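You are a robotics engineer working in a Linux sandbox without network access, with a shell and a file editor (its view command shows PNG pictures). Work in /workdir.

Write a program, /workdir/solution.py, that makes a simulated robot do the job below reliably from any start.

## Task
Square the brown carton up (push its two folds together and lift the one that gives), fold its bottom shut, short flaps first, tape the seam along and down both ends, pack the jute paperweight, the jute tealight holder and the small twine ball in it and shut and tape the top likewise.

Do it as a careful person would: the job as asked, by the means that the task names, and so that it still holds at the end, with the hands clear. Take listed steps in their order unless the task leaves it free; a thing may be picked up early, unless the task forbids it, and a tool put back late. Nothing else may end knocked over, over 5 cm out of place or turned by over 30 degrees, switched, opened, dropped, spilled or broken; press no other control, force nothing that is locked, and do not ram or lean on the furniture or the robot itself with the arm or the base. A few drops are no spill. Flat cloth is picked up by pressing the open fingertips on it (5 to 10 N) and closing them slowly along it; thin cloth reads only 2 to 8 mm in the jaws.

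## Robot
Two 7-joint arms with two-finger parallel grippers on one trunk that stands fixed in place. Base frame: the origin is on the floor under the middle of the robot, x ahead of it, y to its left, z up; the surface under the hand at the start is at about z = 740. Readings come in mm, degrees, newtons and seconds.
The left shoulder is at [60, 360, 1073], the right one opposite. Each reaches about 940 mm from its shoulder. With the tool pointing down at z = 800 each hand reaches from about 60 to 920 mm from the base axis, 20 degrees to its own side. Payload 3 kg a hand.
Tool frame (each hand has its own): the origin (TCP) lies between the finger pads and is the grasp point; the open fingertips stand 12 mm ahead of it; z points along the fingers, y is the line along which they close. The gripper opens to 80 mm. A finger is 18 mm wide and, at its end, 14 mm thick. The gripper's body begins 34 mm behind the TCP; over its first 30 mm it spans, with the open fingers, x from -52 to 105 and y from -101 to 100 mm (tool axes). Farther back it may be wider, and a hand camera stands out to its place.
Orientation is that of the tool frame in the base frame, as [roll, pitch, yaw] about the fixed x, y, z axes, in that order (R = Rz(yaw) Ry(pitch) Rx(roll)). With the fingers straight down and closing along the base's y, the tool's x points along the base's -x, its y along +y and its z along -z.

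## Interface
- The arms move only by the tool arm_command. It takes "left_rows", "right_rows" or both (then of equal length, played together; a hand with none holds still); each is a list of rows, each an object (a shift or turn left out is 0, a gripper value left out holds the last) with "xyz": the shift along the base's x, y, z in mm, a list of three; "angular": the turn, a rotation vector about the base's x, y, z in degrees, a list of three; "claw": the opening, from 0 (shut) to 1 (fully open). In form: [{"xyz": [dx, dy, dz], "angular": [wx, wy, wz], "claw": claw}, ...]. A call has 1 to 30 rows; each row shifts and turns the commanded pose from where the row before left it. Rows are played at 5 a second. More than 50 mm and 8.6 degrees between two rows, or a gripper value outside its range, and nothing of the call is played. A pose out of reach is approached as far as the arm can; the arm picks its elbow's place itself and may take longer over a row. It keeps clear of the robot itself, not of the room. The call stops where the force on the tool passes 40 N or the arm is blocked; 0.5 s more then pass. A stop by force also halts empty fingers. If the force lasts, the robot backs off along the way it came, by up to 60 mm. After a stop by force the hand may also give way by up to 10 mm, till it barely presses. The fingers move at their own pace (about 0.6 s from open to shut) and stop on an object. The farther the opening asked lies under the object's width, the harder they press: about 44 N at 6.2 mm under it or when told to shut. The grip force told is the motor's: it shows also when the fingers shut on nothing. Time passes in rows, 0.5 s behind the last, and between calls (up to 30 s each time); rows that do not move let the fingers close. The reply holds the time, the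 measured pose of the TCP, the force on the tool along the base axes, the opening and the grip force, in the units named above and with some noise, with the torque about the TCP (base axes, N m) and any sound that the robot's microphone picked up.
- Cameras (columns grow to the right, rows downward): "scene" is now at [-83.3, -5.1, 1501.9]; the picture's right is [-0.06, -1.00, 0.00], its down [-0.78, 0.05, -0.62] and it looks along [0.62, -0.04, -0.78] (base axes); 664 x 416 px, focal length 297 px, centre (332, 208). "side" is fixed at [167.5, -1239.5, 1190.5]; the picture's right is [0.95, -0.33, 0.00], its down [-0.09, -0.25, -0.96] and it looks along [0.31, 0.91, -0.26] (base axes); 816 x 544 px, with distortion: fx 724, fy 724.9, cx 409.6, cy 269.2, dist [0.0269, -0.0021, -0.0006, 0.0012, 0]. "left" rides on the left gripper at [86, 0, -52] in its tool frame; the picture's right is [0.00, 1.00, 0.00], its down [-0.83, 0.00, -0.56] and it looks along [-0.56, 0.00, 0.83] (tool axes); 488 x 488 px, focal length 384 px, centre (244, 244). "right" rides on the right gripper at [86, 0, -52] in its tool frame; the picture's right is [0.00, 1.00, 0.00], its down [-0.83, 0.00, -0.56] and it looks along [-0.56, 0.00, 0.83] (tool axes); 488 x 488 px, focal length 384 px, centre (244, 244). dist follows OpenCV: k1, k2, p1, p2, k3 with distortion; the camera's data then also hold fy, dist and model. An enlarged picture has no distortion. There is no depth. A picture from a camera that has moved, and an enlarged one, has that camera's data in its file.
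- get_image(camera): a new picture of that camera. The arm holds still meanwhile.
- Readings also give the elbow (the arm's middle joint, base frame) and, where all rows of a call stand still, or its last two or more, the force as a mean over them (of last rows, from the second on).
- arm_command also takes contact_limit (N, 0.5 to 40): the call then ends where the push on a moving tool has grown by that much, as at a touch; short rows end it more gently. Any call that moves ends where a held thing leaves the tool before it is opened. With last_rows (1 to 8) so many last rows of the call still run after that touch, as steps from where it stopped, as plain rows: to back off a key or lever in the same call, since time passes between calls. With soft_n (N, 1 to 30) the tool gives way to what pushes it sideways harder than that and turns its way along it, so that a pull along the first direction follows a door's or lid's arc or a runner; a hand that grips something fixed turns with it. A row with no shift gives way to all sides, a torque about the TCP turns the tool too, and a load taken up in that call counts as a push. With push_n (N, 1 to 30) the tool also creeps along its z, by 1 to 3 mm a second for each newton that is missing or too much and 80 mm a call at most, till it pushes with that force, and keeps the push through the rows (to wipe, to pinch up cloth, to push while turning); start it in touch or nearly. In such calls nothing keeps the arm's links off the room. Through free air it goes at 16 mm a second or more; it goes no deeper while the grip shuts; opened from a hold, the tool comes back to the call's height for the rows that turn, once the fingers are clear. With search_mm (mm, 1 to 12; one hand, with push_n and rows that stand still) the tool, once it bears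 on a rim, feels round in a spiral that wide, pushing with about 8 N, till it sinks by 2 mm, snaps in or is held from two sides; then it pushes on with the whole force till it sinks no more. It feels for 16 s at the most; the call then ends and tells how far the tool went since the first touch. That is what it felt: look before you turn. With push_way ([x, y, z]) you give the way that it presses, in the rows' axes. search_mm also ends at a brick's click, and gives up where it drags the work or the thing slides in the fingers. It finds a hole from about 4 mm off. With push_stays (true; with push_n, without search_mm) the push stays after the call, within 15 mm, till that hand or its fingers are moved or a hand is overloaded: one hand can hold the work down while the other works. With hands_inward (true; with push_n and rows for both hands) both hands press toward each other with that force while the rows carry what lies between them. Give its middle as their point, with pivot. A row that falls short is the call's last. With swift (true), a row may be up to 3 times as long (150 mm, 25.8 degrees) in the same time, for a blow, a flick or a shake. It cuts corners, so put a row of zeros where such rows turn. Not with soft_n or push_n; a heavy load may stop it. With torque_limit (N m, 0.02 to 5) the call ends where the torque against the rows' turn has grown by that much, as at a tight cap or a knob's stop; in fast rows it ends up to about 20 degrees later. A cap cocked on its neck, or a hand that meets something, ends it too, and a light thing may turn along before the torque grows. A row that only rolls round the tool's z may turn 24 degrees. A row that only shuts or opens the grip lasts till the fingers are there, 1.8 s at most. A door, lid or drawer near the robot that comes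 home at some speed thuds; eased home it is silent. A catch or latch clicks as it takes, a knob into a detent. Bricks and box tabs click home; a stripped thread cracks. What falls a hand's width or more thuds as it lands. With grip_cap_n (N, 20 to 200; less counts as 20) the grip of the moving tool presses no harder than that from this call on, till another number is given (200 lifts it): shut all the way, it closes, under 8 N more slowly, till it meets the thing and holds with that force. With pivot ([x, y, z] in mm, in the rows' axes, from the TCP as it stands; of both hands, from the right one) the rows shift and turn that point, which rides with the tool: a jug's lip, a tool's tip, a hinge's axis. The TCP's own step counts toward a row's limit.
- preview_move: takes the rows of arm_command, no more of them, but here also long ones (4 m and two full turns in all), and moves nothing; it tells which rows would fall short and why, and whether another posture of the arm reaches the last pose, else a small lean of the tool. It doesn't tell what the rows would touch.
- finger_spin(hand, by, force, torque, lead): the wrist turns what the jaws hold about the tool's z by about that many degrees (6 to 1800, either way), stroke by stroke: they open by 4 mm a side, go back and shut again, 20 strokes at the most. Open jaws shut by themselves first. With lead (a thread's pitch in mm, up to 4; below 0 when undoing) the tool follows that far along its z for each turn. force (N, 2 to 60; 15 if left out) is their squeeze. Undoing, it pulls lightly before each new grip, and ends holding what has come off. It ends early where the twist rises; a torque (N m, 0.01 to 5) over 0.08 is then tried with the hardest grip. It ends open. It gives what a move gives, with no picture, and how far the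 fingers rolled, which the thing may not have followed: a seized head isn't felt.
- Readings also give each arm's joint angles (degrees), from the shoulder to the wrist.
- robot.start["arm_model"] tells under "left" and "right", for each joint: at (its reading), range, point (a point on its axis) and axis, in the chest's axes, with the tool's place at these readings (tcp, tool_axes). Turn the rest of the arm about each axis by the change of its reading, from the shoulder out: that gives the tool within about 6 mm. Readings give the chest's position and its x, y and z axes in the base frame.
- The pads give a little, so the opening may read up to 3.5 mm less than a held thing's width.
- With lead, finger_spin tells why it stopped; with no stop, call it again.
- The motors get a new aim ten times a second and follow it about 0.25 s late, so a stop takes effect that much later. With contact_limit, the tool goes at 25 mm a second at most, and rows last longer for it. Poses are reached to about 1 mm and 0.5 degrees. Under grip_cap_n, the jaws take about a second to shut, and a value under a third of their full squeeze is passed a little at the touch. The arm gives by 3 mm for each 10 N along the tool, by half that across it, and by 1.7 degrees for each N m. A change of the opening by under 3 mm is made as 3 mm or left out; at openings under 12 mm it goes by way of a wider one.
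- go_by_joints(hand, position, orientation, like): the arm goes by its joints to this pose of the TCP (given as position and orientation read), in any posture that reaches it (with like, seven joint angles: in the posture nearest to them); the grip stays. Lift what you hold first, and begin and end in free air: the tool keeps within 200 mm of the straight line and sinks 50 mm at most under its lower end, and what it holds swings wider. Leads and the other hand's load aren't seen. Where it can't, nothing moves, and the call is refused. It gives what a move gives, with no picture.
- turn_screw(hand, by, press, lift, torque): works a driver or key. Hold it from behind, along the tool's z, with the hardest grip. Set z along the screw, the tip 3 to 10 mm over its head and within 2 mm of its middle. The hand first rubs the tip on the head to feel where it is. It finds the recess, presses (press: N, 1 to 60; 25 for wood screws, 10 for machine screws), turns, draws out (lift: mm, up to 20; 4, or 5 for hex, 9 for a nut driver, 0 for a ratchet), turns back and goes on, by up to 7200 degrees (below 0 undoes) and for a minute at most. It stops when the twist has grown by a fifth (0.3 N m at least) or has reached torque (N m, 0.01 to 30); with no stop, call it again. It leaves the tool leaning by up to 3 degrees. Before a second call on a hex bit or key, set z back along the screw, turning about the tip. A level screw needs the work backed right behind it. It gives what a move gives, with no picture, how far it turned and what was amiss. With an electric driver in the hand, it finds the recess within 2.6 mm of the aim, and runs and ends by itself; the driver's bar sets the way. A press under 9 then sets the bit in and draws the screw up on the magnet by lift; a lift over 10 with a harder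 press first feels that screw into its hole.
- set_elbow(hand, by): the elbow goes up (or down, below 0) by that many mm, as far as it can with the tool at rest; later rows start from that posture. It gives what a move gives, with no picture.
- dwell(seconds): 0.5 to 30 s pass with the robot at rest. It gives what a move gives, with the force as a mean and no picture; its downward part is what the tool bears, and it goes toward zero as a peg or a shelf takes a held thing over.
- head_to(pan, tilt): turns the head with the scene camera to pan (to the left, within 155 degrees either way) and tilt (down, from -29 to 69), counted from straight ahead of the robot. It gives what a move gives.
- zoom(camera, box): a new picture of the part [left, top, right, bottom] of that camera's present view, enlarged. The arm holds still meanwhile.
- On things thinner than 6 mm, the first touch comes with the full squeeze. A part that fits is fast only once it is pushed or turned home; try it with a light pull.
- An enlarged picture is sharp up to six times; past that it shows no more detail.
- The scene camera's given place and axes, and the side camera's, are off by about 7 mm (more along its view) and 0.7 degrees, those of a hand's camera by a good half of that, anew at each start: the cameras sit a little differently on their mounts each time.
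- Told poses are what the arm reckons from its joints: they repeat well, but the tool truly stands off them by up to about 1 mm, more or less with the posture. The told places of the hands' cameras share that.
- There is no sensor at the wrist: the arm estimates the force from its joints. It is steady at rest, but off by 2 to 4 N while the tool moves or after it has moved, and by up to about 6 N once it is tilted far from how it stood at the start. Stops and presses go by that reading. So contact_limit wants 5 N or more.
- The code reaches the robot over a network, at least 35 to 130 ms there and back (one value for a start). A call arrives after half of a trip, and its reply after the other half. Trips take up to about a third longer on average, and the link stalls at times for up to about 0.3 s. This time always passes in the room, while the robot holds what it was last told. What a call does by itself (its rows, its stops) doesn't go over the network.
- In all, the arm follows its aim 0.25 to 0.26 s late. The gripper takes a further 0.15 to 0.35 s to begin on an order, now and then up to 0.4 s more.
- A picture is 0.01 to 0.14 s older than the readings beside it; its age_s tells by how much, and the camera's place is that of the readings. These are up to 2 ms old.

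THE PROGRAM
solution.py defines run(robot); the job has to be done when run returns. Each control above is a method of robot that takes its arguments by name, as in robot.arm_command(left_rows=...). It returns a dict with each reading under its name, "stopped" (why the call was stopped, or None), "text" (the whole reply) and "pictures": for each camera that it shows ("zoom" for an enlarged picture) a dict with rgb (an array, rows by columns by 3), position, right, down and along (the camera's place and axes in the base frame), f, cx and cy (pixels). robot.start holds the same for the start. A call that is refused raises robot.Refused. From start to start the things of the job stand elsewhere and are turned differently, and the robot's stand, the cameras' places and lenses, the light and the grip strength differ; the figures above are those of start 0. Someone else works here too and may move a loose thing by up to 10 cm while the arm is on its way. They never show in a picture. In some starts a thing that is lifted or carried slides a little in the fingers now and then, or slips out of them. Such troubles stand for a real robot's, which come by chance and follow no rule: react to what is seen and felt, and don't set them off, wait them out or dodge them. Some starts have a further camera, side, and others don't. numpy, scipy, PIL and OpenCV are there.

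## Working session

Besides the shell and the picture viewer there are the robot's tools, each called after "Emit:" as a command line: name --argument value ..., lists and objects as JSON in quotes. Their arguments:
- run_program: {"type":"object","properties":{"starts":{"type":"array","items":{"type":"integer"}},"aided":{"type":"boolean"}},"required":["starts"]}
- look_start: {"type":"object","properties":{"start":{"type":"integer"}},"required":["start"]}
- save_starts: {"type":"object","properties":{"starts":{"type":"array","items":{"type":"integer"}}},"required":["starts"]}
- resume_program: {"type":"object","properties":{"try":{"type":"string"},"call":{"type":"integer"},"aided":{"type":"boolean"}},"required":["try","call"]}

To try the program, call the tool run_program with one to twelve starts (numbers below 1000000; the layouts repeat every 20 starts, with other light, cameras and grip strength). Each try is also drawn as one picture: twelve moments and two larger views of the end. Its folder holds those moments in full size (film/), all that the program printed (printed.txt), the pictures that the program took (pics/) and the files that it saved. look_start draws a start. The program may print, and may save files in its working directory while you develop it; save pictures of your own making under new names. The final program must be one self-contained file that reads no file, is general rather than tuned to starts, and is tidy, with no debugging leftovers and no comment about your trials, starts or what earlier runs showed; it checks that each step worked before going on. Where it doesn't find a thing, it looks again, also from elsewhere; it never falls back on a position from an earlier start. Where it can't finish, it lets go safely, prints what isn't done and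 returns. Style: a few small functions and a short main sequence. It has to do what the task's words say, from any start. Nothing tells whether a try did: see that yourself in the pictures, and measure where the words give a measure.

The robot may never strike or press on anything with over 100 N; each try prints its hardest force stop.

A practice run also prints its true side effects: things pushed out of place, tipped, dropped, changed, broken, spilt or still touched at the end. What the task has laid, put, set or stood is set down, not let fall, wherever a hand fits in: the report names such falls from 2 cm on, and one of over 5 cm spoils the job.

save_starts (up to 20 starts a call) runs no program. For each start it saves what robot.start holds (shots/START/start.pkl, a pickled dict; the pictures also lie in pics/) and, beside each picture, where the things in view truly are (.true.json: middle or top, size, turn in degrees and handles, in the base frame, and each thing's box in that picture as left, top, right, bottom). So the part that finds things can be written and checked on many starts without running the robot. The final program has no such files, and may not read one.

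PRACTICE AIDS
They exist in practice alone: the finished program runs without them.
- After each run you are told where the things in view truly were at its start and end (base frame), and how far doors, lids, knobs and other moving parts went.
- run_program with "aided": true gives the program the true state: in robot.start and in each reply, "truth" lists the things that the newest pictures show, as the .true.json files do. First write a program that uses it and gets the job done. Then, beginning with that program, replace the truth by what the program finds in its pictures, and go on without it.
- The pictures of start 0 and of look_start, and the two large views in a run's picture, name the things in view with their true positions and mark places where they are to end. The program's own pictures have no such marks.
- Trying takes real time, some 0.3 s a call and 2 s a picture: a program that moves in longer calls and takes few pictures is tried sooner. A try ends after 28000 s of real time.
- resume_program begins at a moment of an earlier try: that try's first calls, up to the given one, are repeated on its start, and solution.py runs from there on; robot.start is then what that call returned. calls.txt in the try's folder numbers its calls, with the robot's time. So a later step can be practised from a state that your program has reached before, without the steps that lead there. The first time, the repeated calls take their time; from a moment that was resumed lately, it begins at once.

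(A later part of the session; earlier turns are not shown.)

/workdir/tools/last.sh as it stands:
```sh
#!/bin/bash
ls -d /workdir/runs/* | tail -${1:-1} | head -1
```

```bash
cd /workdir && cat final/b_fit.py final/b_eyes.py final/shim.py final/z_aided.py
```

```text
# ---------------------------------------------------------------- outlines in pictures

def hue(*weights):
    """What makes a thing stand out from its ground, as weights on log red, green and blue."""
    return lambda logs: logs @ np.float32(weights)


RED, GREEN, BROWN, GREY = hue(3, -3, 0), hue(-2, 3, -1), hue(4, 0, -4), hue(-4, 0, 4)
WOOD, LIT_WOOD, JUTE = hue(8, -12, 4), hue(9.3, -12, 4), hue(8, -6, -2)


def card(logs):
    """Yellower than the table, but not as orange as the roll of tape."""
    return hue(-4, 12, -8)(logs) - 2 * np.maximum(0, BROWN(logs) - 4.5)


def prism(corners, bottom, top):
    return np.array([(x, y, z) for z in (bottom, top) for x, y in corners], float)


def block(length, width, bottom, top, x=0, y=0):
    return prism([(x + a * length / 2, y + b * width / 2) for a in (-1, 1) for b in (-1, 1)], bottom, top)


def drum(radius, bottom, top, x=0, y=0):
    return prism([(x, y) + radius * lean(X, Y, angle)[:2] for angle in range(0, 360, 20)], bottom, top)


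class Shape:
    """Convex parts whose corners lie at `fixed` plus an arm that turns from `start` to `towards`."""

    def __init__(self, name, tint, *fixed, start=0, towards=0, good_fit=0.33):
        self.name, self.tint, self.good_fit = name, tint, good_fit
        self.fixed, self.start, self.towards = np.vstack(fixed), start, towards
        self.parts = np.split(np.arange(len(self.fixed)), np.cumsum([len(part) for part in fixed])[:-1])

    def corners(self, states):
        """The corners in the base frame for each state (x, y, z, yaw, angle of the arms)."""
        local = self.fixed + lean(self.start, self.towards, states[:, 4, None, None])
        return local @ Rotation.from_euler("z", states[:, 3:4], degrees=True).inv().as_matrix() + states[:, None, :3]


class View:
    """A picture, with its camera put right by `offset` along the camera's own axes."""

    def __init__(self, picture, offset=(0, 0, 0)):
        self.axes = vec(picture["right"], picture["down"], picture["along"])
        self.eye = picture["position"] + vec(*offset) @ self.axes
        self.focal, self.centre = picture["f"], vec(picture["cx"], picture["cy"]) - 0.5
        self.rgb = np.float32(picture["rgb"])

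    def project(self, points):
        local = (points - self.eye) @ self.axes.T
        return local[..., :2] / np.maximum(local[..., 2:], 1) * self.focal + self.centre

    def tinted(self, tint, blur):
        return cv2.GaussianBlur(tint(np.log(self.rgb + 6)), (0, 0), blur)

    @staticmethod
    def sample(image, pixels):
        return cv2.remap(image, np.float32(pixels), None, cv2.INTER_LINEAR, borderValue=np.nan)

    def contrast(self, shape, states, reach):
        """For each state, how well its outline parts the shape's tint from the ground, from -1 to 1."""
        pixels = self.project(shape.corners(states))
        hulls = [part[cv2.convexHull(np.float32(pixels[0, part]), returnPoints=False)[:, 0]] for part in shape.parts]
        starts, ends = np.concatenate(hulls), np.concatenate([np.roll(hull, -1) for hull in hulls])
        lengths = np.linalg.norm(pixels[0, ends] - pixels[0, starts], axis=1)
        spots = np.interp(np.arange(0.5, 160) / 160 * lengths.sum(), np.r_[0, lengths.cumsum()], range(len(starts) + 1))
        edge = spots.astype(int)
        runs = pixels[:, ends[edge]] - pixels[:, starts[edge]]
        points = pixels[:, starts[edge]] + runs * (spots - edge)[:, None]
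        inward = runs[..., ::-1] * (-reach, reach) / (np.linalg.norm(runs, axis=2, keepdims=True) + 1e-6)
        image = self.tinted(shape.tint, reach / 2)
        steps = self.sample(image, points + inward) - self.sample(image, points - inward)
        outer = [all(cv2.pointPolygonTest(np.float32(pixels[0, hull]), point, True) < 1 for hull in hulls)
                 for point in points[0]]
        return np.nan_to_num(np.tanh(steps[:, outer])).mean(axis=1)

    def fit(self, shape, guess, spread):
        """The state within `spread` of the guess whose outline fits best, and how well it does."""
        random, guess, spread = np.random.default_rng(0), vec(*guess), vec(*spread)
        size = np.ptp(shape.fixed, axis=0)[:2].max()
        reach = min(spread[0] / 5, size / 6, 20) * self.focal / np.linalg.norm(guess[:3] - self.eye)
        states = guess + random.uniform(-1, 1, (15000, 5)) * spread * np.repeat([0, 0.25, 1], [1, 2999, 12000])[:, None]
        for turn in range(20):
            scores = self.contrast(shape, states, max(2.0, reach * 0.75 ** turn))
            best = states[np.argsort(-scores)[:40]]
            base, plus, minus = best[random.integers(40, size=(3, 600))]
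            states = np.vstack([best, np.clip(base + 0.8 * (plus - minus), guess - spread, guess + spread)])
        return best[0], scores.max()


def lying_tube(name):
    """The carton on a long wall, flat or opened; its arms are the short walls."""
    walls = np.repeat([0, SHORT + 1], 4)[:, None]
    return Shape(name, card, block(LONG + 1, WALL + 2 * FLAP, 0, 7), start=walls * X, towards=walls * Z)


def open_tube(rim):
    """The standing carton with its upper flaps up; its arms are the short walls."""
    walls = np.tile([-FLANK, FLANK], 4)[:, None]
    return Shape("open carton", card, block(2 * END, 0, TABLE - rim, FLAP - 1), start=walls * X, towards=walls * Y)


def folded_box(rim):
    """The standing carton with its upper short flaps folded in; its arms are the long flaps."""
    sides = np.repeat([0, 0, 0, -1, 0, 1], 4)[:, None]
    return Shape("folded carton", card, block(2 * END, 2 * FLANK, TABLE - rim, 1),
                 *(block(LONG, 3, 0, 0, y=87 * side) for side in (-1, 1)),
                 start=FLAP * abs(sides) * Z, towards=-FLAP * sides * Y)


FLAT, LYING = lying_tube("flat carton"), lying_tube("opened carton")
HANDLE = block(128, 22, -14, 14, -50)
GUN = Shape("tape gun", RED, HANDLE, drum(37, 27, 27, 76.7, 27), good_fit=0.45)
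OVERTURNED = Shape("tape gun", RED, HANDLE, drum(10, 20, 20, 24, -54) * (3.2, 1, 1), good_fit=0.45)
ON_EDGE = Shape("tape gun", hue(6, 0, -6), block(128, 36, -16, 4, -50),
                np.vstack([drum(53, -24, 24, 76.7, 28)[:, [0, 2, 1]], block(10, 48, 0, 1, 170)]), good_fit=0.45)
BOARD = Shape("board", GREY, block(150, 300, 0, 9))
PAPERWEIGHT = Shape("jute paperweight", JUTE, block(99, 53, 3, 30), good_fit=0.48)
HOLDER = Shape("jute tealight holder", JUTE, drum(27, 2, 39), good_fit=0.5)
BALL = Shape("small twine ball", GREEN, np.vstack([drum(27, 15, 27), drum(17, 3, 39)]))


# ---------------------------------------------------------------- finding things

HAND_CAMERA = rigid((86, 0, -52), np.column_stack([Y, lean(-X, -Z, 34), lean(Z, -X, 34)]))
# The table that carton and hands need: half widths (second row) by the distance ahead of or behind the middle.
FLAT_ROOM = [85, 95, 145, 160], [252, 227, 227, -300]
WORK_ROOM = [35, 45, 95, 150, 160], [240, 152, 130, 45, -300]


def state_of(pose, angle=0):
    return vec(*pose[:3, 3], yaw_of(pose), angle)


def top_of(shape, state):
    corners = shape.corners(state[None])[0]
    return vec(*(corners.min(axis=0) + corners.max(axis=0))[:2] / 2, corners[:, 2].max())


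class Eyes:
    """Finds things with the cameras, and keeps where they were last seen or put."""

    def __init__(self, arms):
        self.arms, self.offsets = arms, {camera: (0, 0, 0) for camera in HANDS + ("scene",)}
        self.carton = self.gun_home = self.board = self.flat_place = self.work = None
        self.angle, self.flaps, self.touched, self.things = 2, None, False, {}

    def view(self, camera):
        return View(self.arms.call("get_image", camera=camera)["pictures"][camera], self.offsets[camera])

    def look(self, hand, target, distance, tilt=12, bearing=0):
        """A hand's picture of a point, from the robot's side of it or `bearing` degrees left of that."""
        self.arms.park(*set(HANDS) - {hand})
        back = lean(-X, Y, bearing)
        up, down = lean(Z, back, tilt), lean(-back, Z, tilt)
        camera = rigid(target + distance * up, np.column_stack([np.cross(up, down), down, -up]))
        self.arms.go(hand, camera @ np.linalg.inv(HAND_CAMERA), jaws=80, exact=False)
        self.arms.settle(hand)
        return self.view(hand)

    def search(self, shape, guess, turn, bend=0):
        """Look for a thing all round a guess with the head's camera."""
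        for pan in (0, 25, -25):
            self.arms.call("head_to", pan=pan, tilt=52)
            state, score = self.view("scene").fit(shape, guess, (280, 280, 0, turn, bend))
            if score > shape.good_fit:
                return state
        raise Trouble(f"the {shape.name} was not found")

    def find(self, hand, shape, pose, angle=0, turn=25, bend=0, **viewpoint):
        """The pose and the angle of a thing, from a hand's picture that has it in the middle."""
        guess = state_of(pose, angle)
        for _ in range(4):
            view = self.look(hand, top_of(shape, guess), **viewpoint)
            state, score = view.fit(shape, guess, (110, 110, 5, turn, bend))
            state[2] = guess[2]
            if score < shape.good_fit:
                self.arms.park(hand)
                state = self.search(shape, guess, turn, bend)
            elif np.linalg.norm(state[:2] - guess[:2]) < 35:
                return place(*state[:4]), state[4]
            guess = state
        raise Trouble(f"the {shape.name} could not be made out")

    def calibrate(self, hand, shape, pose, angle=0):
        """Learn how a hand's camera sits on its mount from three views of a thing of known height."""
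        guess, self.offsets[hand] = state_of(pose, angle), (0, 0, 0)
        views = [self.look(hand, top_of(shape, guess), 400, bearing=bearing) for bearing in (-45, 0, 45)]
        seen = np.concatenate([view.fit(shape, guess, (45, 45, 18, 8, 0))[0][:3] - guess[2] * Z for view in views])
        effects = np.vstack([np.column_stack([-view.axes.T, X, Y]) for view in views])
        answer = np.linalg.lstsq(effects, seen, rcond=None)[0]
        require(abs(effects @ answer - seen).max() < 4, f"the {hand} camera's views did not agree")
        self.offsets[hand] = answer[:3]
        self.arms.park(hand)
        return place(*answer[3:], *guess[2:4])

    def survey(self):
        """Find the carton, the gun and the board, and choose the places to work at."""
        self.arms.park(*HANDS)
        self.carton, self.gun_home, board = (place(*self.search(shape, guess, turn)[:4]) for shape, guess, turn in (
            (FLAT, (560, -120, TABLE, -90, 2), 45), (GUN, (520, -570, GUN_HEIGHT, 0, 0), 45),
            (BOARD, (580, 230, TABLE, 0, 0), 90)))
        self.board = self.calibrate(LEFT, BOARD, board)
        self.board = self.find(LEFT, BOARD, self.board, distance=400)[0]
        self.arms.park(LEFT)
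        self.carton = self.calibrate(RIGHT, FLAT, self.carton, 2)
        self.things = dict.fromkeys((PAPERWEIGHT, HOLDER, BALL), self.board @ shift(z=9))
        self.gun_home = self.gun()[0]
        middle = (self.carton @ shift(85))[:3, 3]
        edge = self.table_edge(middle)
        x = max(385, edge + np.interp(edge, [420, 500], [80, 62]))
        y = np.interp(x, [400, 500, 505], [-170, -230, -150])
        self.work = place(x, self.free_spot(x, y, WORK_ROOM)[0], TABLE, -90)
        nearest = max(edge + 45, 375)
        choices = np.arange(nearest, max(nearest + 1, min(middle[0] - 25, 460)), 5)
        x = max(choices, key=lambda x: min(self.free_spot(x, 0, FLAT_ROOM)[1], 10) + x / 10)
        self.flat_place = place(x, self.free_spot(x, middle[1], FLAT_ROOM)[0], TABLE, -90) @ shift(-85)

    def table_edge(self, middle):
        """The x of the table's near edge, where the wood begins on both sides of the flat carton."""
        view = self.look(RIGHT, middle - 100 * X, 480)
        grid = middle + np.array([[(x, y, 0) for y in np.r_[-300:-210:3, 212:300:3]] for x in range(-350, -40, 2)])
        ahead, behind = view.project(grid + 4 * X), view.project(grid - 4 * X)
        wood, lit = view.tinted(WOOD, 1.5), view.tinted(LIT_WOOD, 1.5)
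        steps = np.minimum(view.sample(lit, ahead) - view.sample(lit, behind),
                           view.sample(wood, ahead) - view.sample(wood, view.project(middle[None, None] + 30 * Y)))
        steps = np.nan_to_num(np.tanh(steps)).mean(axis=1)
        require(steps.max() > 0.2, "the table's edge was not found")
        return grid[steps.argmax(), 0, 0]

    def free_spot(self, x, y, room):
        """The y nearest to the one given that leaves the room between gun and board, and the play there."""
        corners = BOARD.fixed[[0, 1, 3, 2]]
        board = carried(self.board, np.vstack(np.linspace(corners, np.roll(corners, 1, axis=0), 60)))
        gun = carried(self.gun_home, [*drum(53, 0, 0, 76.7, 27), *np.linspace((-116, 11, 0), (194, -13, 0), 30)])
        right = max(gun[:, 1] + np.interp(abs(gun[:, 0] - x) - 20, *room))
        left = min(board[:, 1] - np.interp(abs(board[:, 0] - x), *room))
        middle = (left + right) / 2
        return np.clip(y, min(right, middle), max(left, middle)), left - right

    def flat(self):
        self.carton = self.find(RIGHT, FLAT, self.carton, 2, distance=420)[0]
        return self.carton

    def lying(self):
        self.carton, self.angle = self.find(LEFT, LYING, shift(z=TABLE - self.carton[2, 3]) @ self.carton, self.angle,
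                                            bend=45, distance=380, tilt=30, bearing=60)
        return self.carton

    def open_box(self, hand=LEFT, bend=0):
        self.carton, self.angle = self.find(hand, open_tube(self.carton[2, 3]), self.carton, self.angle,
                                            bend=bend, distance=320)
        return self.carton

    def shut_box(self):
        self.carton, self.flaps = self.find(LEFT, folded_box(self.carton[2, 3]), place(*self.carton[:3, 3], -120),
                                            self.flaps, turn=70, bend=30, distance=340)
        return self.carton

    def tape_on(self, box, spots):
        """Whether these spots of the carton's right half, and their twins on the left, differ from the card beside."""
        contrasts = []
        for hand in HANDS:
            view = self.look(hand, carried(box, 60 * SIDE[hand] * X), 300, 42, -80 * SIDE[hand])
            logs, points = view.tinted(lambda logs: logs, 2), np.array([spots]) * (SIDE[hand], 1, 1)
            near, left, right, far = (view.sample(logs, view.project(carried(box, points + v * Y)))[0]
                                      for v in (-42, -8, 8, 42))
            contrasts += list(np.linalg.norm(left + right - near - far, axis=1) / 2)
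        self.arms.park(RIGHT)
        log("   tape", (100 * np.array(contrasts)).astype(int))
        return not np.any(np.array(contrasts) < 0.22)

    def gun(self):
        """The gun's pose, and the shape that it shows: GUN as it is needed, else OVERTURNED or ON_EDGE."""
        for leftwards in (0, 220, 440):
            guess = state_of(shift(y=leftwards) @ self.gun_home)
            for distance in (540, 460, 400):
                view = self.look(RIGHT, top_of(GUN, guess), distance)
                fits = [(*view.fit(shape, guess, (distance / 2, distance / 2, 0, 180, 0)), shape)
                        for shape in (GUN, OVERTURNED, ON_EDGE)]
                guess, score, shape = max(fits, key=lambda fit: fit[1])
                if score > 0.8:
                    break
            if score > shape.good_fit:
                return self.find(RIGHT, shape, place(*guess[:4]), distance=330)[0], shape
        raise Trouble("the tape gun was not found")

    def thing(self, shape):
        """Where a thing to be packed is, facing away from the left shoulder as far as its shape lets it."""
        spot = self.things[shape][:3, 3]
        bearing = np.degrees(np.arctan2(*(spot[:2] - LEFT_SHOULDER)[::-1]))
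        pose = self.find(LEFT, shape, place(*spot, bearing), turn=90 * (shape is PAPERWEIGHT), distance=280, tilt=20)[0]
        pose[2, 3] = TABLE + 9 * np.all(abs((np.linalg.inv(self.board) @ pose)[:2, 3]) < (80, 155))
        self.things[shape] = pose
        return pose


# ---------------------------------------------------------------- practice only
import sys as _sys
np.set_printoptions(precision=1, suppress=True, linewidth=200)
def log(*a):
    with open('log.txt','a') as f: print(*a,file=f)
TRUTH={}; NEW={}; COUNT=[0]
def angles():
    o=' '.join(''.join(w[0] for w in n.split()[2:]).replace('f','F',1 if n.split()[2]=='front' else 0)+f'={t["now"]:.0f}' for n,t in sorted(NEW.items()) if 'now' in t and n.startswith('brown') and abs(t['now'])>=3 and abs(t['now']-90)>1.5 and 'back wall' not in n and 'left wall' not in n)
    c=NEW.get('brown carton')
    o+=''.join(' %s%s'%(n.split()[1][:3],np.array(NEW[n]['centre']).astype(int)) for n in (t.name for t in THINGS) if n in NEW and NEW[n]['centre'][1]<-40 and NEW[n]['centre'][2]<800)
    return o+(' C%s y%.0f t%.0f'%(np.array(c['centre']).astype(int),c['yaw'],c['tilt']) if c else '')
_call=Arms.call
def call(self,control,**k):
    COUNT[0]+=1
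    try: r=_call(self,control,**k)
    except Trouble as e: log(COUNT[0],'REFUSED',control,k.get('hand'),np.array(k.get('position',0)).round(),str(e)[19:90]); raise
    if r.get('truth'):
        NEW.clear(); NEW.update({t['name']:t for t in r['truth']}); TRUTH.update(NEW)
    f=_sys._getframe(1); st=[]
    while f and f.f_code.co_name!='run':
        if not f.f_code.co_name.startswith('<') and not isinstance(f.f_locals.get('self'),Arms): st.append(f'{f.f_code.co_name}:{f.f_lineno}')
        f=f.f_back
    hs=[h for h in HANDS if h+'_rows' in k or k.get('hand')==h] if control!='dwell' else HANDS
    o=' '.join(f'{h[0].upper()}{self.pose(h)[:3,3].round().astype(int)} F{self.force(h).round().astype(int)} w{self.width(h):.1f}' for h in hs)
    t=r.get('text',''); ex=(' HEARD '+t.split('heard:')[1].split('\n')[0][:30] if 'heard:' in t else '')+(' STOP '+r['stopped'][:90] if r.get('stopped') else '')
    log(' '.join(f'{COUNT[0]} {st[0] if st else ""} {control[:3]} {o} | {angles()}{ex}'.split()).replace('[ ','['))
    with open('joints.txt','a') as f: print(COUNT[0],self.readings['left_joint angles'],self.readings['right_joint angles'],file=f)
    return r
Arms.call=call
_press=Arms.press
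def press(self,*a,**k):
    d=_press(self,*a,**k); log('   pressed %.1f'%d,'g',self.readings[a[0]+'_gripper_force'],'T',(vec(*self.readings[a[0]+'_wrist_torque'])*100).astype(int)); return d
Arms.press=press


def true_state(shape,state):
    n=shape.name; c=NEW.get('brown carton'); rw=NEW.get('brown carton right wall') or NEW.get('brown carton left wall')
    if n=='flat carton' and 'brown carton back wall' in NEW:
        t=NEW['brown carton back wall']; V=-unit(vec(*t['axis'][:2],0)); return state_of(place(*t['centre'][:2],TABLE,np.degrees(np.arctan2(-V[0],V[1])))@shift(-170),2)
    if n=='opened carton' and c and rw: return vec(*c['centre'][:2],TABLE,c['yaw'],rw['now'])
    if n in('open carton','folded carton') and c and rw:
        return state_of(place(*c['centre'][:2],state[2],c['yaw'])@rigid(lean(X,Y,rw['now'])*87)@shift(y=0 if state[2]>900 else -174),rw['now'] if n[0]=='o' else state[4])
    if n=='tape gun' and 'red tape gun' in NEW:
        g=NEW['red tape gun']; return state_of(place(*g['centre'][:2],GUN_HEIGHT,g['yaw'])@shift(-41.5,-17))
    t=NEW.get({'board':'project board'}.get(n,n))
    if t: return vec(*t['centre'][:2],state[2],t['yaw'] if n in('board','jute paperweight') else state[3],0)
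_fit=View.fit
def fit(self,shape,guess,spread):
    st,sc=_fit(self,shape,guess,spread); t=true_state(shape,vec(*guess)); e=''
    if t is not None:
        e=st-t; e[3]=(e[3]+90)%180-90
    log('   fit',shape.name,'%.2f'%sc,st.round(),'err',e)
    with open('fits.txt','a') as f: print(COUNT[0],repr(shape.name),list(map(float,guess)),list(map(float,spread)),st.tolist(),None if t is None else t.tolist(),self.eye.tolist(),int(self.rgb.sum(dtype=float)),sep='|',file=f)
    return st,sc
View.fit=fit
def keep(eyes):
    eyes.new=1
    import pickle; pickle.dump({k:(v if k!='things' else {s.name:p for s,p in v.items()}) for k,v in vars(eyes).items() if k!='arms'},open('eyes_%d.pkl'%COUNT[0],'wb'))
def resumed(robot,path):
    import pickle; arms=Arms(robot); eyes=Eyes(arms); d=pickle.loads(path); vars(eyes).update(d)
    eyes.flaps=d.get('flaps') or None
    if 'new' not in d: eyes.gun_home=eyes.gun_home@shift(-182,33); eyes.new=1
    pass; eyes.things={s:d['things'][s.name] for s in THINGS}
    return arms,eyes
def rest(arms,eyes,begin=0,end=99):
    for i,(name,st) in list(enumerate(STEPS))[begin:end]:
        log('== step',i,'at call',COUNT[0]); keep(eyes)
        if not attempt(arms,eyes,st): log('GAVE UP',i); print('GAVE UP',i); return
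        if i==0: log('   offsets',eyes.offsets[LEFT],eyes.offsets[RIGHT],'work',eyes.work[:2,3],'flat',(eyes.flat_place@shift(85))[:2,3])
    log('== end at call',COUNT[0]); keep(eyes)
_let_go=let_go
def let_go(arms):
    log('TROUBLE',_sys.exc_info()[1]); _let_go(arms)


def run(robot):
    arms = Arms(robot); eyes = Eyes(arms)
    rest(arms, eyes)
```

```bash
cd /workdir && cat tools/lg.sh; ls runs/073_start28; tools/lg.sh 270 352 runs/073_start28 | cut -c1-200
```

```text
#!/bin/bash
# compact log of the newest run: lg.sh [from] [to] [dir]
d=${3:-$(/workdir/tools/last.sh)}
awk -v a=${1:-0} -v b=${2:-9999} '{ if ($1+0>0) n=$1+0; if (n>=a && n<=b) print }' $d/log.txt | grep -v "^[0-9]* [a-z_:0-9]* \(dwe\|get\|go_\)\|^[0-9]* look" | sed -e 's/ arm / /' -e 's/ rw=\(89\|90\|91\)//' -e 's/ t90//' | awk -F'|' '{ if (NF>1 && $2==p) print $1; else print; if (NF>1) p=$2 }' | cut -c1-190
calls.txt
eyes_1.pkl
eyes_142.pkl
eyes_167.pkl
eyes_182.pkl
eyes_224.pkl
eyes_52.pkl
film
film.png
fits.txt
joints.txt
log.txt
pics
printed.txt
solution.py
270 hold_shut:853 L[557 -90 906] F[-2 -3 12] w80.0 | bbf=50 C[523 -93 876] y-157
271 hold_shut:853 L[557 -90 906] F[-3 -2 13] w80.0 
   pressed 6.4 g 0.4 T [-7 -8 47]
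272 tape:936 R[686 -622 924] F[1 2 -5] w22.0 
273 roll:859 R[716 -116 1132] F[0 -1 -4] w22.0 
274 roll:859 R[701 -122 1066] F[0 0 -4] w22.0 
276 roll:859 R[695 -125 1066] F[3 0 -4] w22.0 
278 press:864 R[690 -127 1066] F[5 1 -4] w22.1 | bbf=50 C[523 -93 876] y-158 HEARD rip
279 press:864 R[688 -129 1065] F[5 1 -3] w22.2 | bbf=50 rw=88 C[523 -93 876] y-158
280 press:864 R[685 -129 1066] F[7 2 -5] w22.3 
281 press:864 R[683 -130 1066] F[7 2 -4] w22.4 | bbf=50 rw=88 C[523 -93 876] y-159
282 press:864 R[681 -131 1066] F[8 2 -4] w22.6 
   pressed 17.1 g 32.8 T [ 22 -82  22]
283 roll:859 R[684 -132 1108] F[6 1 -4] w22.6 | bbf=50 rw=88 C[523 -93 876] y-159 HEARD rip
284 roll:859 R[665 -157 1186] F[2 -1 -3] w22.0 | bbf=50 rw=88 C[523 -93 876] y-159
286 roll:859 R[659 -140 1130] F[1 -1 -1] w22.0 | bbf=86 rw=88 C[523 -93 876] y-159
287 lay_tape:875 R[659 -140 1128] F[0 0 0] w22.0 | bbf=88 rw=88 C[523 -93 876] y-159
288 lay_tape:875 R[660 -139 1125] F[0 0 -1] w22.0 | rw=88 C[523 -93 876] y-159
289 lay_tape:875 R[659 -140 1125] F[0 0 6] w22.0 | rw=88 C[523 -93 876] y-159 HEARD rip
   pressed 8.6 g 33.0 T [-33  46  40]
290 roll:859 R[443 -228 1125] F[2 1 8] w22.0 | rw=88 C[523 -93 876] y-159 HEARD rip, rip, rip, rip
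291 roll:859 R[261 -301 997] F[2 0 -2] w22.0 | rw=88 C[523 -93 876] y-159
293 press:864 R[264 -300 998] F[0 -2 -3] w22.0 
294 press:864 R[267 -298 998] F[0 -1 -3] w22.0 
295 press:864 R[270 -297 998] F[0 -1 -4] w22.0 
296 press:864 R[272 -296 998] F[-1 0 -4] w22.0 
297 press:864 R[274 -295 998] F[-3 -2 -2] w22.0 | rw=88 C[524 -93 876] y-158 HEARD rip
298 press:864 R[275 -295 998] F[-3 -2 -3] w22.0 | rw=88 C[524 -92 876] y-158
299 press:864 R[276 -294 998] F[-3 -3 -3] w22.0 | rw=88 C[525 -92 876] y-158
300 press:864 R[277 -294 998] F[-4 -2 -3] w22.0 | rw=88 C[525 -92 876] y-157
   pressed 18.2 g 32.9 T [-53  59  18]
301 roll:859 R[276 -293 957] F[-3 -1 -2] w22.0 | rw=88 C[525 -92 876] y-157 HEARD rip
302 roll:859 R[336 -269 1037] F[1 0 -4] w22.0 | rw=88 C[525 -92 876] y-157
303 roll:859 R[365 -257 1053] F[-2 -1 -3] w22.0 | rw=88 C[525 -92 876] y-157 HEARD snap
304 roll:859 R[309 -279 1053] F[1 -1 -3] w22.0 | rw=88 C[525 -92 876] y-157
306 put_gun_back:894 R[309 -279 1208] F[0 -1 -4] w22.0 
307 put_gun_back:895 R[262 -299 1216] F[1 -1 -3] w22.0 
308 put_gun_back:896 R[686 -624 798] F[1 2 -5] w22.0 
309 put_gun_back:897 R[685 -624 774] F[0 1 -5] w22.0 
310 put_gun_back:898 R[685 -625 774] F[-1 2 0] w44.0 
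311 put_gun_back:899 R[685 -624 873] F[2 1 2] w44.0 
312 put_gun_back:900 R[687 -624 1080] F[0 1 0] w44.0 
314 put_gun_back:900 R[350 -600 1080] F[2 1 0] w44.0 
316 tape:942 L[559 -45 1076] F[-1 -4 2] w80.0 
317 tape:943 L[560 -45 1080] F[-3 -3 1] w80.0 
319 tape:943 L[350 600 1080] F[1 1 0] w80.0 
   fit folded carton 0.68 [ 548. -181.  929. -158.   82.] err [-7.7 -7.3  2.  -0.8 11.7]
323 turn_to:914 L[524 -119 1198] F[0 1 2] w80.0 
325 turn_to:914 L[350 600 1081] F[-1 0 0] w80.0 
326 turn_to:916 R[366 -395 1080] F[-1 0 0] w44.0 
327 turn_to:917 L[494 -49 1059] F[0 0 -1] w80.0 R[602 -311 1058] F[1 1 -2] w44.0 
328 turn_to:918 L[501 -67 906] F[-1 0 2] w80.0 R[594 -291 905] F[0 2 0] w80.0 
330 turn_to:920 L[486 -151 905] F[-4 -1 0] w80.0 R[685 -150 907] F[4 0 0] w80.0 | rw=88 C[500 -130 872] y-90 t89
331 turn_to:922 L[446 -151 976] F[-1 1 0] w80.0 R[728 -150 975] F[1 2 0] w80.0 
332 turn_to:923 L[446 -151 988] F[-1 0 0] w80.0 
334 turn_to:923 L[350 600 1080] F[-1 0 2] w80.0 
335 turn_to:924 R[728 -151 1080] F[1 1 0] w80.0 
337 turn_to:924 R[350 -600 1080] F[-1 1 0] w80.0 | C[500 -130 872] y-90 t89
   fit folded carton 0.66 [ 579. -139.  927.  -91.   80.] err [-7.6 -5.7  0.  -1.  -2.1]
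350 tape_on:492 R[558 -306 1111] F[-1 0 0] w80.0 | rw=88 C[500 -130 872] y-90 t89
352 tape_on:492 R[350 -599 1080] F[0 2 -1] w80.0 | C[500 -130 872] y-90 t89
   tape [79 77 78 77 77 74 54 76 63 73 73 73 71 68 47 48 48 15]
TROUBLE the tape has a gap
```

```bash
cd /workdir && grep -a "fit\|offsets\|pressed\|tape \[\|TROUBLE" runs/073_start28/log.txt | cut -c1-170; for s in 23 27 40 41 42 45 52; do echo == $s; grep -a "fit folded\|offsets" runs/073_start$s/log.txt | cut -c1-150; done
```

```text
   fit flat carton 0.64 [ 683. -210.  740.  -62.    2.] err 
   fit tape gun 0.93 [ 708. -611.  770.   18.    0.] err 
   fit board 0.62 [783. 118. 740.  36.   0.] err 
   fit board 0.86 [752. 111. 733.  34.   0.] err [ 1.1 -0.9 -6.8 -0.6  0. ]
   fit board 0.85 [753. 111. 733.  34.   0.] err [ 1.5 -1.1 -6.8 -0.6  0. ]
   fit board 0.86 [752. 111. 733.  34.   0.] err [ 1.4 -1.  -6.7 -0.7  0. ]
   fit board 0.84 [745. 104. 741.  34.   0.] err [-6.2 -7.9  0.8 -0.6  0. ]
   fit flat carton 0.62 [ 658. -216.  746.  -62.    2.] err [-2.4  0.7  5.8 -0.5  0. ]
   fit flat carton 0.56 [ 658. -215.  745.  -62.    2.] err [-2.9  1.7  5.  -0.7  0. ]
   fit flat carton 0.53 [ 658. -213.  745.  -62.    2.] err [-2.2  3.5  4.7 -0.8  0. ]
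   fit tape gun 0.84 [ 685. -623.  770.   19.    0.] err 
   fit tape gun 0.63 [ 688. -623.  770.   19.    0.] err 
   fit tape gun 0.36 [ 685. -619.  770.   25.    0.] err 
   fit tape gun 0.75 [ 686. -624.  767.   19.    0.] err [ 1.  -1.1 -3.4 -0.1  0. ]
   offsets [-4.8 -5.2 -8.1] [-0.   0.8  5.5] work [ 586.2 -150. ] flat [ 569.2 -289.5]
   fit flat carton 0.60 [ 660. -216.  739.  -62.    2.] err [-1.   0.8 -0.8 -0.6  0. ]
   pressed 14.5 g 0.0 T [-1 18 19]
   pressed 11.9 g 0.4 T [-23  -3 -21]
   fit flat carton 0.69 [ 580. -205.  739.  -86.    2.] err [ 0.   1.4 -1.1 -0.7  0. ]
   pressed 14.7 g 0.4 T [-14   4  -2]
   pressed 10.7 g 0.1 T [-2 18 13]
   fit flat carton 0.69 [ 572. -204.  739.  -89.    2.] err [ 1.7  1.1 -1.  -0.9  0. ]
   fit opened carton 0.66 [ 580. -315.  742. -107.   88.] err [-10.7   4.7   2.   -1.6   1. ]
   fit opened carton 0.67 [ 581. -316.  742. -107.   88.] err [-10.3   4.2   1.7  -1.6   0.6]
   fit opened carton 0.67 [ 581. -316.  742. -107.   88.] err [-9.8  4.2  2.  -1.6  0.6]
   pressed 12.5 g 33.3 T [ -8 -21  14]
   fit open carton 0.73 [ 595. -150.  924.  -86.   84.] err [-2.5 -0.5 -3.4 -0.5  0.3]
   fit open carton 0.72 [ 595. -150.  924.  -87.   84.] err [-2.6 -0.4 -3.4 -0.6  0.4]
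   fit open carton 0.58 [ 576. -159.  929.  -90.   90.] err [-11.8  -7.5   2.1  -0.5   0.5]
   fit open carton 0.59 [ 576. -159.  929.  -91.   90.] err [-11.7  -7.6   2.4  -0.5   0.7]
   fit folded carton 0.62 [ 571. -167.  922.  -92.   -2.] err [-11.   -5.9  -5.   -1.3  -2.2]
   fit folded carton 0.58 [ 561. -160.  925.  -93.   51.] err [-9.9 -1.3 -1.6 -1.1  1.4]
   fit folded carton 0.59 [ 561. -161.  926.  -93.   51.] err [-9.9 -1.7 -1.2 -1.2  0.1]
   fit folded carton 0.61 [ 549. -182.  925. -158.   50.] err [-8.4 -8.1 -2.5 -1.3 -1.5]
   fit folded carton 0.62 [ 549. -181.  925. -158.   50.] err [-8.4 -7.9 -1.8 -1.2 -0.2]
   fit tape gun 0.85 [ 685. -624.  770.   19.    0.] err 
   fit tape gun 0.63 [ 687. -623.  770.   19.    0.] err 
   fit tape gun 0.35 [ 690. -630.  770.   17.    0.] err 
   fit tape gun 0.77 [ 686. -624.  768.   19.    0.] err [ 0.4 -1.2 -2.2 -0.2  0. ]
   pressed 6.4 g 0.4 T [-7 -8 47]
   pressed 17.1 g 32.8 T [ 22 -82  22]
   pressed 8.6 g 33.0 T [-33  46  40]
   pressed 18.2 g 32.9 T [-53  59  18]
   fit folded carton 0.68 [ 548. -181.  929. -158.   82.] err [-7.7 -7.3  2.  -0.8 11.7]
   fit folded carton 0.66 [ 579. -139.  927.  -91.   80.] err [-7.6 -5.7  0.  -1.  -2.1]
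   tape [79 77 78 77 77 74 54 76 63 73 73 73 71 68 47 48 48 15]
TROUBLE the tape has a gap
   fit folded carton 0.63 [ 581. -139.  923.  -92.   77.] err [-5.7 -5.8 -3.9 -1.7 -2.9]
   fit folded carton 0.60 [ 582. -166.  928. -158.   82.] err [-7.2 -7.1  1.4 -1.   4.9]
   fit tape gun 0.85 [ 686. -626.  770.   18.    0.] err 
   fit tape gun 0.63 [ 688. -625.  770.   18.    0.] err 
   fit tape gun 0.37 [ 686. -622.  770.   25.    0.] err 
   fit tape gun 0.77 [ 686. -626.  768.   18.    0.] err [ 1.1 -1.6 -2.4 -0.7  0. ]
   pressed 6.3 g 0.5 T [-7  7 50]
   pressed 15.4 g 33.0 T [ 35 -93  19]
   pressed 7.4 g 33.1 T [-50   7  40]
   pressed 27.7 g 33.5 T [-51  79  37]
   fit folded carton 0.63 [ 589. -164.  928. -155.   83.] err [-6.6 -7.6  1.3 -0.7 13.5]
   fit folded carton 0.67 [ 580. -109.  928.  -91.   79.] err [-7.4 -6.5  0.9 -1.  -4.2]
   fit folded carton 0.69 [ 580. -109.  928.  -91.   79.] err [-7.4 -6.6  0.8 -1.   0.1]
   tape [79 78 76 76 77 74 52 74 66 74 73 74 71 68 46 47 49  9]
TROUBLE the tape has a gap
   fit folded carton 0.70 [ 579. -108.  928.  -91.   80.] err [-8.  -6.   1.1 -0.7  0.3]
   fit folded carton 0.59 [ 648. -138.  931. -158.   84.] err [-10.3  -8.    3.5  -0.9   4. ]
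   fit folded carton 0.60 [ 647. -139.  930. -158.   83.] err [-10.4  -8.2   2.9  -0.8  -0.5]
   fit tape gun 0.85 [ 686. -624.  770.   18.    0.] err 
   fit tape gun 0.63 [ 689. -623.  770.   18.    0.] err 
   fit tape gun 0.37 [ 687. -621.  770.   25.    0.] err 
   fit tape gun 0.76 [ 687. -624.  768.   18.    0.] err [ 0.6 -1.5 -2.2 -0.7  0. ]
   pressed 6.1 g 0.1 T [ 0  5 38]
TROUBLE the right hand fell short
== 23
   offsets [-1.5  1.1 -0.6] [-0.6 -2.  -0.3] work [ 385. -170.] flat [ 415.  -322.2]
   fit folded carton 0.73 [ 385. -166.  925.  -90.   -2.] err [ 0.5  1.1 -2.4  0.1 -2. ]
   fit folded carton 0.64 [ 386. -165.  928.  -89.   52.] err [-0.1  0.8  0.5  0.1  2.3]
   fit folded carton 0.63 [ 386. -165.  927.  -89.   52.] err [-0.2  1.1  0.5  0.1  0.2]
   fit folded carton 0.65 [ 385. -165.  928.  -89.   80.] err [-0.4  1.1  1.3  0.1  9.7]
   fit folded carton 0.64 [ 384. -165.  928.  -89.   80.] err [-0.7  1.1  1.   0.1  0.7]
   fit folded carton 0.78 [ 388. -187.  839.  -89.   -2.] err [-0.1  0.8 -4.3 -0.1 -1.5]
   fit folded carton 0.72 [ 387. -187.  843.  -89.   51.] err [ 0.3 -0.3 -0.6  0.3  1.5]
   fit folded carton 0.72 [ 387. -186.  843.  -89.   51.] err [ 0.3  0.2 -0.5  0.4 -0.2]
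   fit folded carton 0.74 [ 387. -187.  844.  -89.   80.] err [ 0.3 -0.4  0.4  0.4 10. ]
== 27
   offsets [-3.   0.6  3. ] [ 0.7 -2.3  1.7] work [ 385. -170.] flat [ 440.  -217.2]
   fit folded carton 0.71 [ 384. -170.  924.  -91.   -2.] err [-0.1  0.7 -3.3 -0.  -2.1]
   fit folded carton 0.64 [ 384. -169.  928.  -91.   52.] err [-0.2 -0.   0.9 -0.8  2.3]
   fit folded carton 0.66 [ 384. -169.  928.  -91.   52.] err [-0.5 -0.4  1.  -0.8 -0.5]
   fit folded carton 0.67 [ 383. -169.  928.  -91.   80.] err [-0.8  0.1  1.4 -0.6  9.7]
   fit folded carton 0.67 [ 383. -169.  928.  -91.   80.] err [-0.9  0.   1.5 -0.7  0.1]
   fit folded carton 0.73 [ 386. -188.  839.  -91.   -2.] err [-0.5  0.8 -4.5 -0.4 -1.8]
   fit folded carton 0.70 [ 388. -190.  843.  -91.   52.] err [ 0.3 -0.2 -0.1 -0.4  1.8]
   fit folded carton 0.71 [ 389. -190.  844.  -91.   52.] err [ 0.6 -0.3  0.1 -0.3  0. ]
   fit folded carton 0.70 [ 388. -190.  844.  -91.   79.] err [ 0.2 -0.8  0.5 -0.3  9.3]
== 40
   offsets [ 2.6  1.9 -3. ] [ 1.4 -1.3 10.3] work [ 385. -170.] flat [ 455.  -235.7]
   fit folded carton 0.72 [ 384. -168.  923.  -91.   -2.] err [ 0.8  1.1 -3.8 -0.8 -2.2]
   fit folded carton 0.64 [ 385. -168.  928.  -91.   53.] err [ 0.8  0.3  1.  -0.7  2.8]
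   fit folded carton 0.65 [ 384. -168.  927.  -91.   52.] err [ 0.5  0.5  0.5 -0.8 -0.4]
   fit folded carton 0.69 [ 385. -167.  928.  -91.   79.] err [ 0.6  0.7  1.5 -0.6  8.9]
   fit folded carton 0.69 [ 385. -167.  928.  -91.   80.] err [ 0.9  0.7  1.3 -0.6  0.8]
   fit folded carton 0.74 [ 388. -182.  839.  -90.   -2.] err [-0.   0.9 -4.6 -0.2 -1.8]
   fit folded carton 0.70 [ 388. -182.  844.  -90.   53.] err [1.1 0.1 0.  0.  2.7]
   fit folded carton 0.70 [ 388. -182.  843.  -90.   52.] err [ 1.1  0.4 -0.5  0.  -0.5]
   fit folded carton 0.71 [ 388. -182.  844.  -90.   80.] err [1.2 0.4 0.8 0.1 9.7]
== 41
   offsets [0.3 1.1 7. ] [-3.4  4.2 -4.5] work [ 385. -170.] flat [ 390.  -166.4]
   fit folded carton 0.74 [ 384. -168.  924.  -90.   -2.] err [ 0.4  0.3 -3.5  0.1 -2.5]
   fit folded carton 0.64 [ 385. -167.  928.  -90.   53.] err [-0.1  0.3  0.9  0.3  3.3]
   fit folded carton 0.66 [ 385. -166.  928.  -90.   53.] err [0.1 0.9 1.4 0.3 0.1]
   fit folded carton 0.66 [ 385. -166.  930.  -89.   81.] err [ 0.5  0.5  2.7  0.6 10.6]
   fit folded carton 0.68 [ 384. -167.  930.  -90.   81.] err [0.4 0.2 2.6 0.5 0.4]
   fit folded carton 0.74 [ 386. -176.  839.  -91.   -2.] err [ 0.2 -0.7 -4.7  0.5 -1.8]
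   fit folded carton 0.67 [ 387. -176.  843.  -90.   52.] err [ 1.1 -0.2 -0.3  0.3  1.9]
   fit folded carton 0.67 [ 387. -176.  843.  -90.   52.] err [ 0.7 -0.4 -0.4  0.1  0.2]
   fit folded carton 0.67 [ 387. -176.  845.  -90.   81.] err [ 0.8 -0.6  1.9  0.3 11. ]
== 42
   offsets [ 1.9 -2.5 -9.9] [ 1.3 -9.7 10.2] work [ 385.  -156.4] flat [ 375.  -115.4]
   fit folded carton 0.75 [ 386. -155.  924.  -90.   -2.] err [ 0.1  0.4 -3.5 -0.3 -2.2]
   fit folded carton 0.62 [ 386. -154.  928.  -90.   53.] err [-0.   1.6  1.4 -0.1  3.3]
   fit folded carton 0.62 [ 386. -154.  928.  -90.   53.] err [ 0.1  1.5  1.  -0.2 -0.7]
   fit folded carton 0.64 [ 389. -155.  928.  -90.   53.] err [  0.7   1.    0.9   0.6 -17.1]
   fit folded carton 0.66 [ 388. -155.  930.  -90.   80.] err [ 0.7  1.9  2.7  0.6 10.5]
   fit folded carton 0.66 [ 388. -154.  929.  -90.   81.] err [0.6 2.2 2.3 0.5 0.5]
   fit folded carton 0.73 [ 387. -171.  839.  -90.   -2.] err [ 0.2  0.7 -4.4 -0.4 -1.8]
   fit folded carton 0.66 [ 387. -171.  844.  -90.   53.] err [ 0.1  1.1  0.7 -0.1  3. ]
   fit folded carton 0.67 [ 388. -171.  844.  -90.   53.] err [ 0.7  1.4  0.4 -0.2 -0.1]
   fit folded carton 0.68 [ 387. -171.  845.  -90.   81.] err [ 0.4  1.   1.8 -0.2 11.2]
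== 45
   offsets [-3.4  2.  -6.6] [1.  2.1 3.5] work [ 582.8 -167.3] flat [ 565.8 -292.4]
   fit folded carton 0.58 [ 579. -164.  922.  -90.   -3.] err [-3.6  0.3 -5.  -0.5 -2.6]
   fit folded carton 0.54 [ 577. -160.  927.  -91.   51.] err [-2.   1.4 -0.  -0.7  0.8]
   fit folded carton 0.54 [ 577. -160.  927.  -91.   51.] err [-2.2  1.3  0.3 -0.6  0.1]
   fit folded carton 0.56 [ 588. -176.  927. -157.   50.] err [ 2.  -0.1 -0.5  0.2 -1. ]
   fit folded carton 0.61 [ 589. -175.  927. -155.   81.] err [-0.7 -1.4  0.4 -0.8 11.5]
   fit folded carton 0.62 [ 583. -158.  925.  -91.   78.] err [ 0.   1.3 -2.1 -1.  -3.1]
   fit folded carton 0.65 [ 583. -159.  924.  -91.   80.] err [-0.1  0.4 -2.6 -1.1  1.5]
   fit folded carton 0.66 [ 584. -170.  840.  -93.   -2.] err [-1.1 -0.8 -3.8  0.4 -1.8]
   fit folded carton 0.68 [ 583. -168.  845.  -93.   50.] err [-0.2  0.4  1.1  0.2 -0.3]
   fit folded carton 0.68 [ 583. -168.  844.  -93.   50.] err [-0.3  0.6  0.9  0.2  0.1]
   fit folded carton 0.66 [ 606. -169.  842. -156.   49.] err [-0.9 -0.9 -1.5 -0.1 -0.3]
   fit folded carton 0.67 [ 607. -167.  844. -156.   81.] err [-1.3 -0.4  0.6  0.4 11.3]
   fit folded carton 0.72 [ 582. -164.  844.  -90.   78.] err [ 0.1  0.6  1.  -0.3 -3.3]
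== 52
   offsets [ 4.7  5.3 -5.5] [ 2.  -0.5 -1. ] work [ 385. -170.] flat [ 390. -215.]
   fit folded carton 0.65 [ 383. -166.  925.  -90.   -2.] err [-0.5  1.2 -2.1  0.3 -2.3]
   fit folded carton 0.65 [ 383. -165.  929.  -89.   53.] err [-0.4  1.6  2.5  0.5  2.7]
   fit folded carton 0.65 [ 382. -165.  929.  -90.   53.] err [-0.7  1.7  2.   0.5  0.2]
   fit folded carton 0.68 [ 382. -165.  931.  -89.   80.] err [-1.3  1.5  3.6  0.6 10.5]
   fit folded carton 0.68 [ 381. -165.  930.  -89.   80.] err [-1.5  1.4  3.4  0.7 -0.2]
   fit folded carton 0.65 [ 385. -186.  840.  -89.   -2.] err [-1.1  0.6 -3.3  0.5 -1.8]
   fit folded carton 0.66 [ 385. -184.  844.  -89.   53.] err [-0.3  0.9  0.8  0.3  2.5]
   fit folded carton 0.67 [ 385. -184.  845.  -89.   53.] err [-0.2  0.7  1.   0.3  0.1]
   fit folded carton 0.68 [ 384. -184.  846.  -89.   80.] err [-0.7  0.8  2.1  0.5 10.5]
```

```bash
cd /workdir && ls runs/073_start28/pics | head -80; cat tools/sheet.py; cat tools/sum.sh
```

```text
000_left.json
000_left.png
000_right.json
000_right.png
000_scene.json
000_scene.png
000_side.json
000_side.png
011_scene.json
011_scene.png
013_scene.json
013_scene.png
015_scene.json
015_scene.png
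019_left.json
019_left.png
022_left.json
022_left.png
025_left.json
025_left.png
033_left.json
033_left.png
040_right.json
040_right.png
044_right.json
044_right.png
047_right.json
047_right.png
055_right.json
055_right.png
059_right.json
059_right.png
062_right.json
062_right.png
066_right.json
066_right.png
095_right.json
095_right.png
121_right.json
121_right.png
169_left.json
169_left.png
172_left.json
172_left.png
175_left.json
175_left.png
200_right.json
200_right.png
203_right.json
203_right.png
216_left.json
216_left.png
219_left.json
219_left.png
233_left.json
233_left.png
263_left.json
263_left.png
267_left.json
267_left.png
286_left.json
286_left.png
289_left.json
289_left.png
296_right.json
296_right.png
299_right.json
299_right.png
368_left.json
368_left.png
387_left.json
387_left.png
391_left.json
391_left.png
397_right.json
397_right.png
415_left.json
415_left.png
435_left.json
435_left.png
import sys, cv2, numpy as np
def sheet(paths, out, cols=2, scale=1.0, labels=None):
    ims=[]
    for i,p in enumerate(paths):
        im=cv2.imread(p) if isinstance(p,str) else p.copy()
        im=cv2.resize(im,None,fx=scale,fy=scale,interpolation=cv2.INTER_AREA if scale<1 else cv2.INTER_CUBIC)
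        lab = labels[i] if labels else (p[-32:] if isinstance(p,str) else str(i))
        cv2.putText(im,lab,(4,14),0,0.45,(0,0,0),3); cv2.putText(im,lab,(4,14),0,0.45,(0,255,255),1)
        ims.append(im)
    h=max(i.shape[0] for i in ims); w=max(i.shape[1] for i in ims)
    rows=(len(ims)+cols-1)//cols
    S=np.zeros((rows*h,cols*w,3),np.uint8)
    for k,im in enumerate(ims):
        r,c=divmod(k,cols); S[r*h:r*h+im.shape[0],c*w:c*w+im.shape[1]]=im
    cv2.imwrite(out,S)
if __name__=='__main__':
    sheet(sys.argv[4:],sys.argv[1],int(sys.argv[2]),float(sys.argv[3]))
#!/bin/bash
# summary of runs: sum.sh 056
for d in $(ls -d /workdir/runs/$1* | sort -V); do echo "-- $(basename $d): $(grep -c '== step' $d/log.txt) steps, $(grep -c '== end' $d/log.txt) end; $(grep offsets $d/log.txt | sed 's/.*work/work/')"; 
awk '/^== step/{s=$3} $1+0>0{c=$1} /TROUBLE|GAVE/{print "   s" s " c" c " " substr($0,1,110)} /thud/{print "   s" s " " substr($0,1,60) " thud"} /HEARD/&&(s==5||s==14){x=substr($0,index($0,"HEARD")+6); gsub(/rip/,"r",x); gsub(/snap/,"S",x); gsub(/[, ]/,"",x); p=p" "substr(x,1,6)} /pressed/&&(s==5||s==14){p=p" <"$2">"; g=$4} /   tape/{sub(/ *tape *\[/,""); sub(/\]/,""); m=999; for(i=1;i<=NF;i++) if($i+0<m) m=$i+0; t=t" min" m (m<35?"["$0"]":"")} END{print "   g" g p; if (t) print "   " t}' $d/log.txt; done
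grep -H REFUSED /workdir/runs/$1*/log.txt | sed 's/.*runs.//; s/.log.txt//' | cut -c1-110
```

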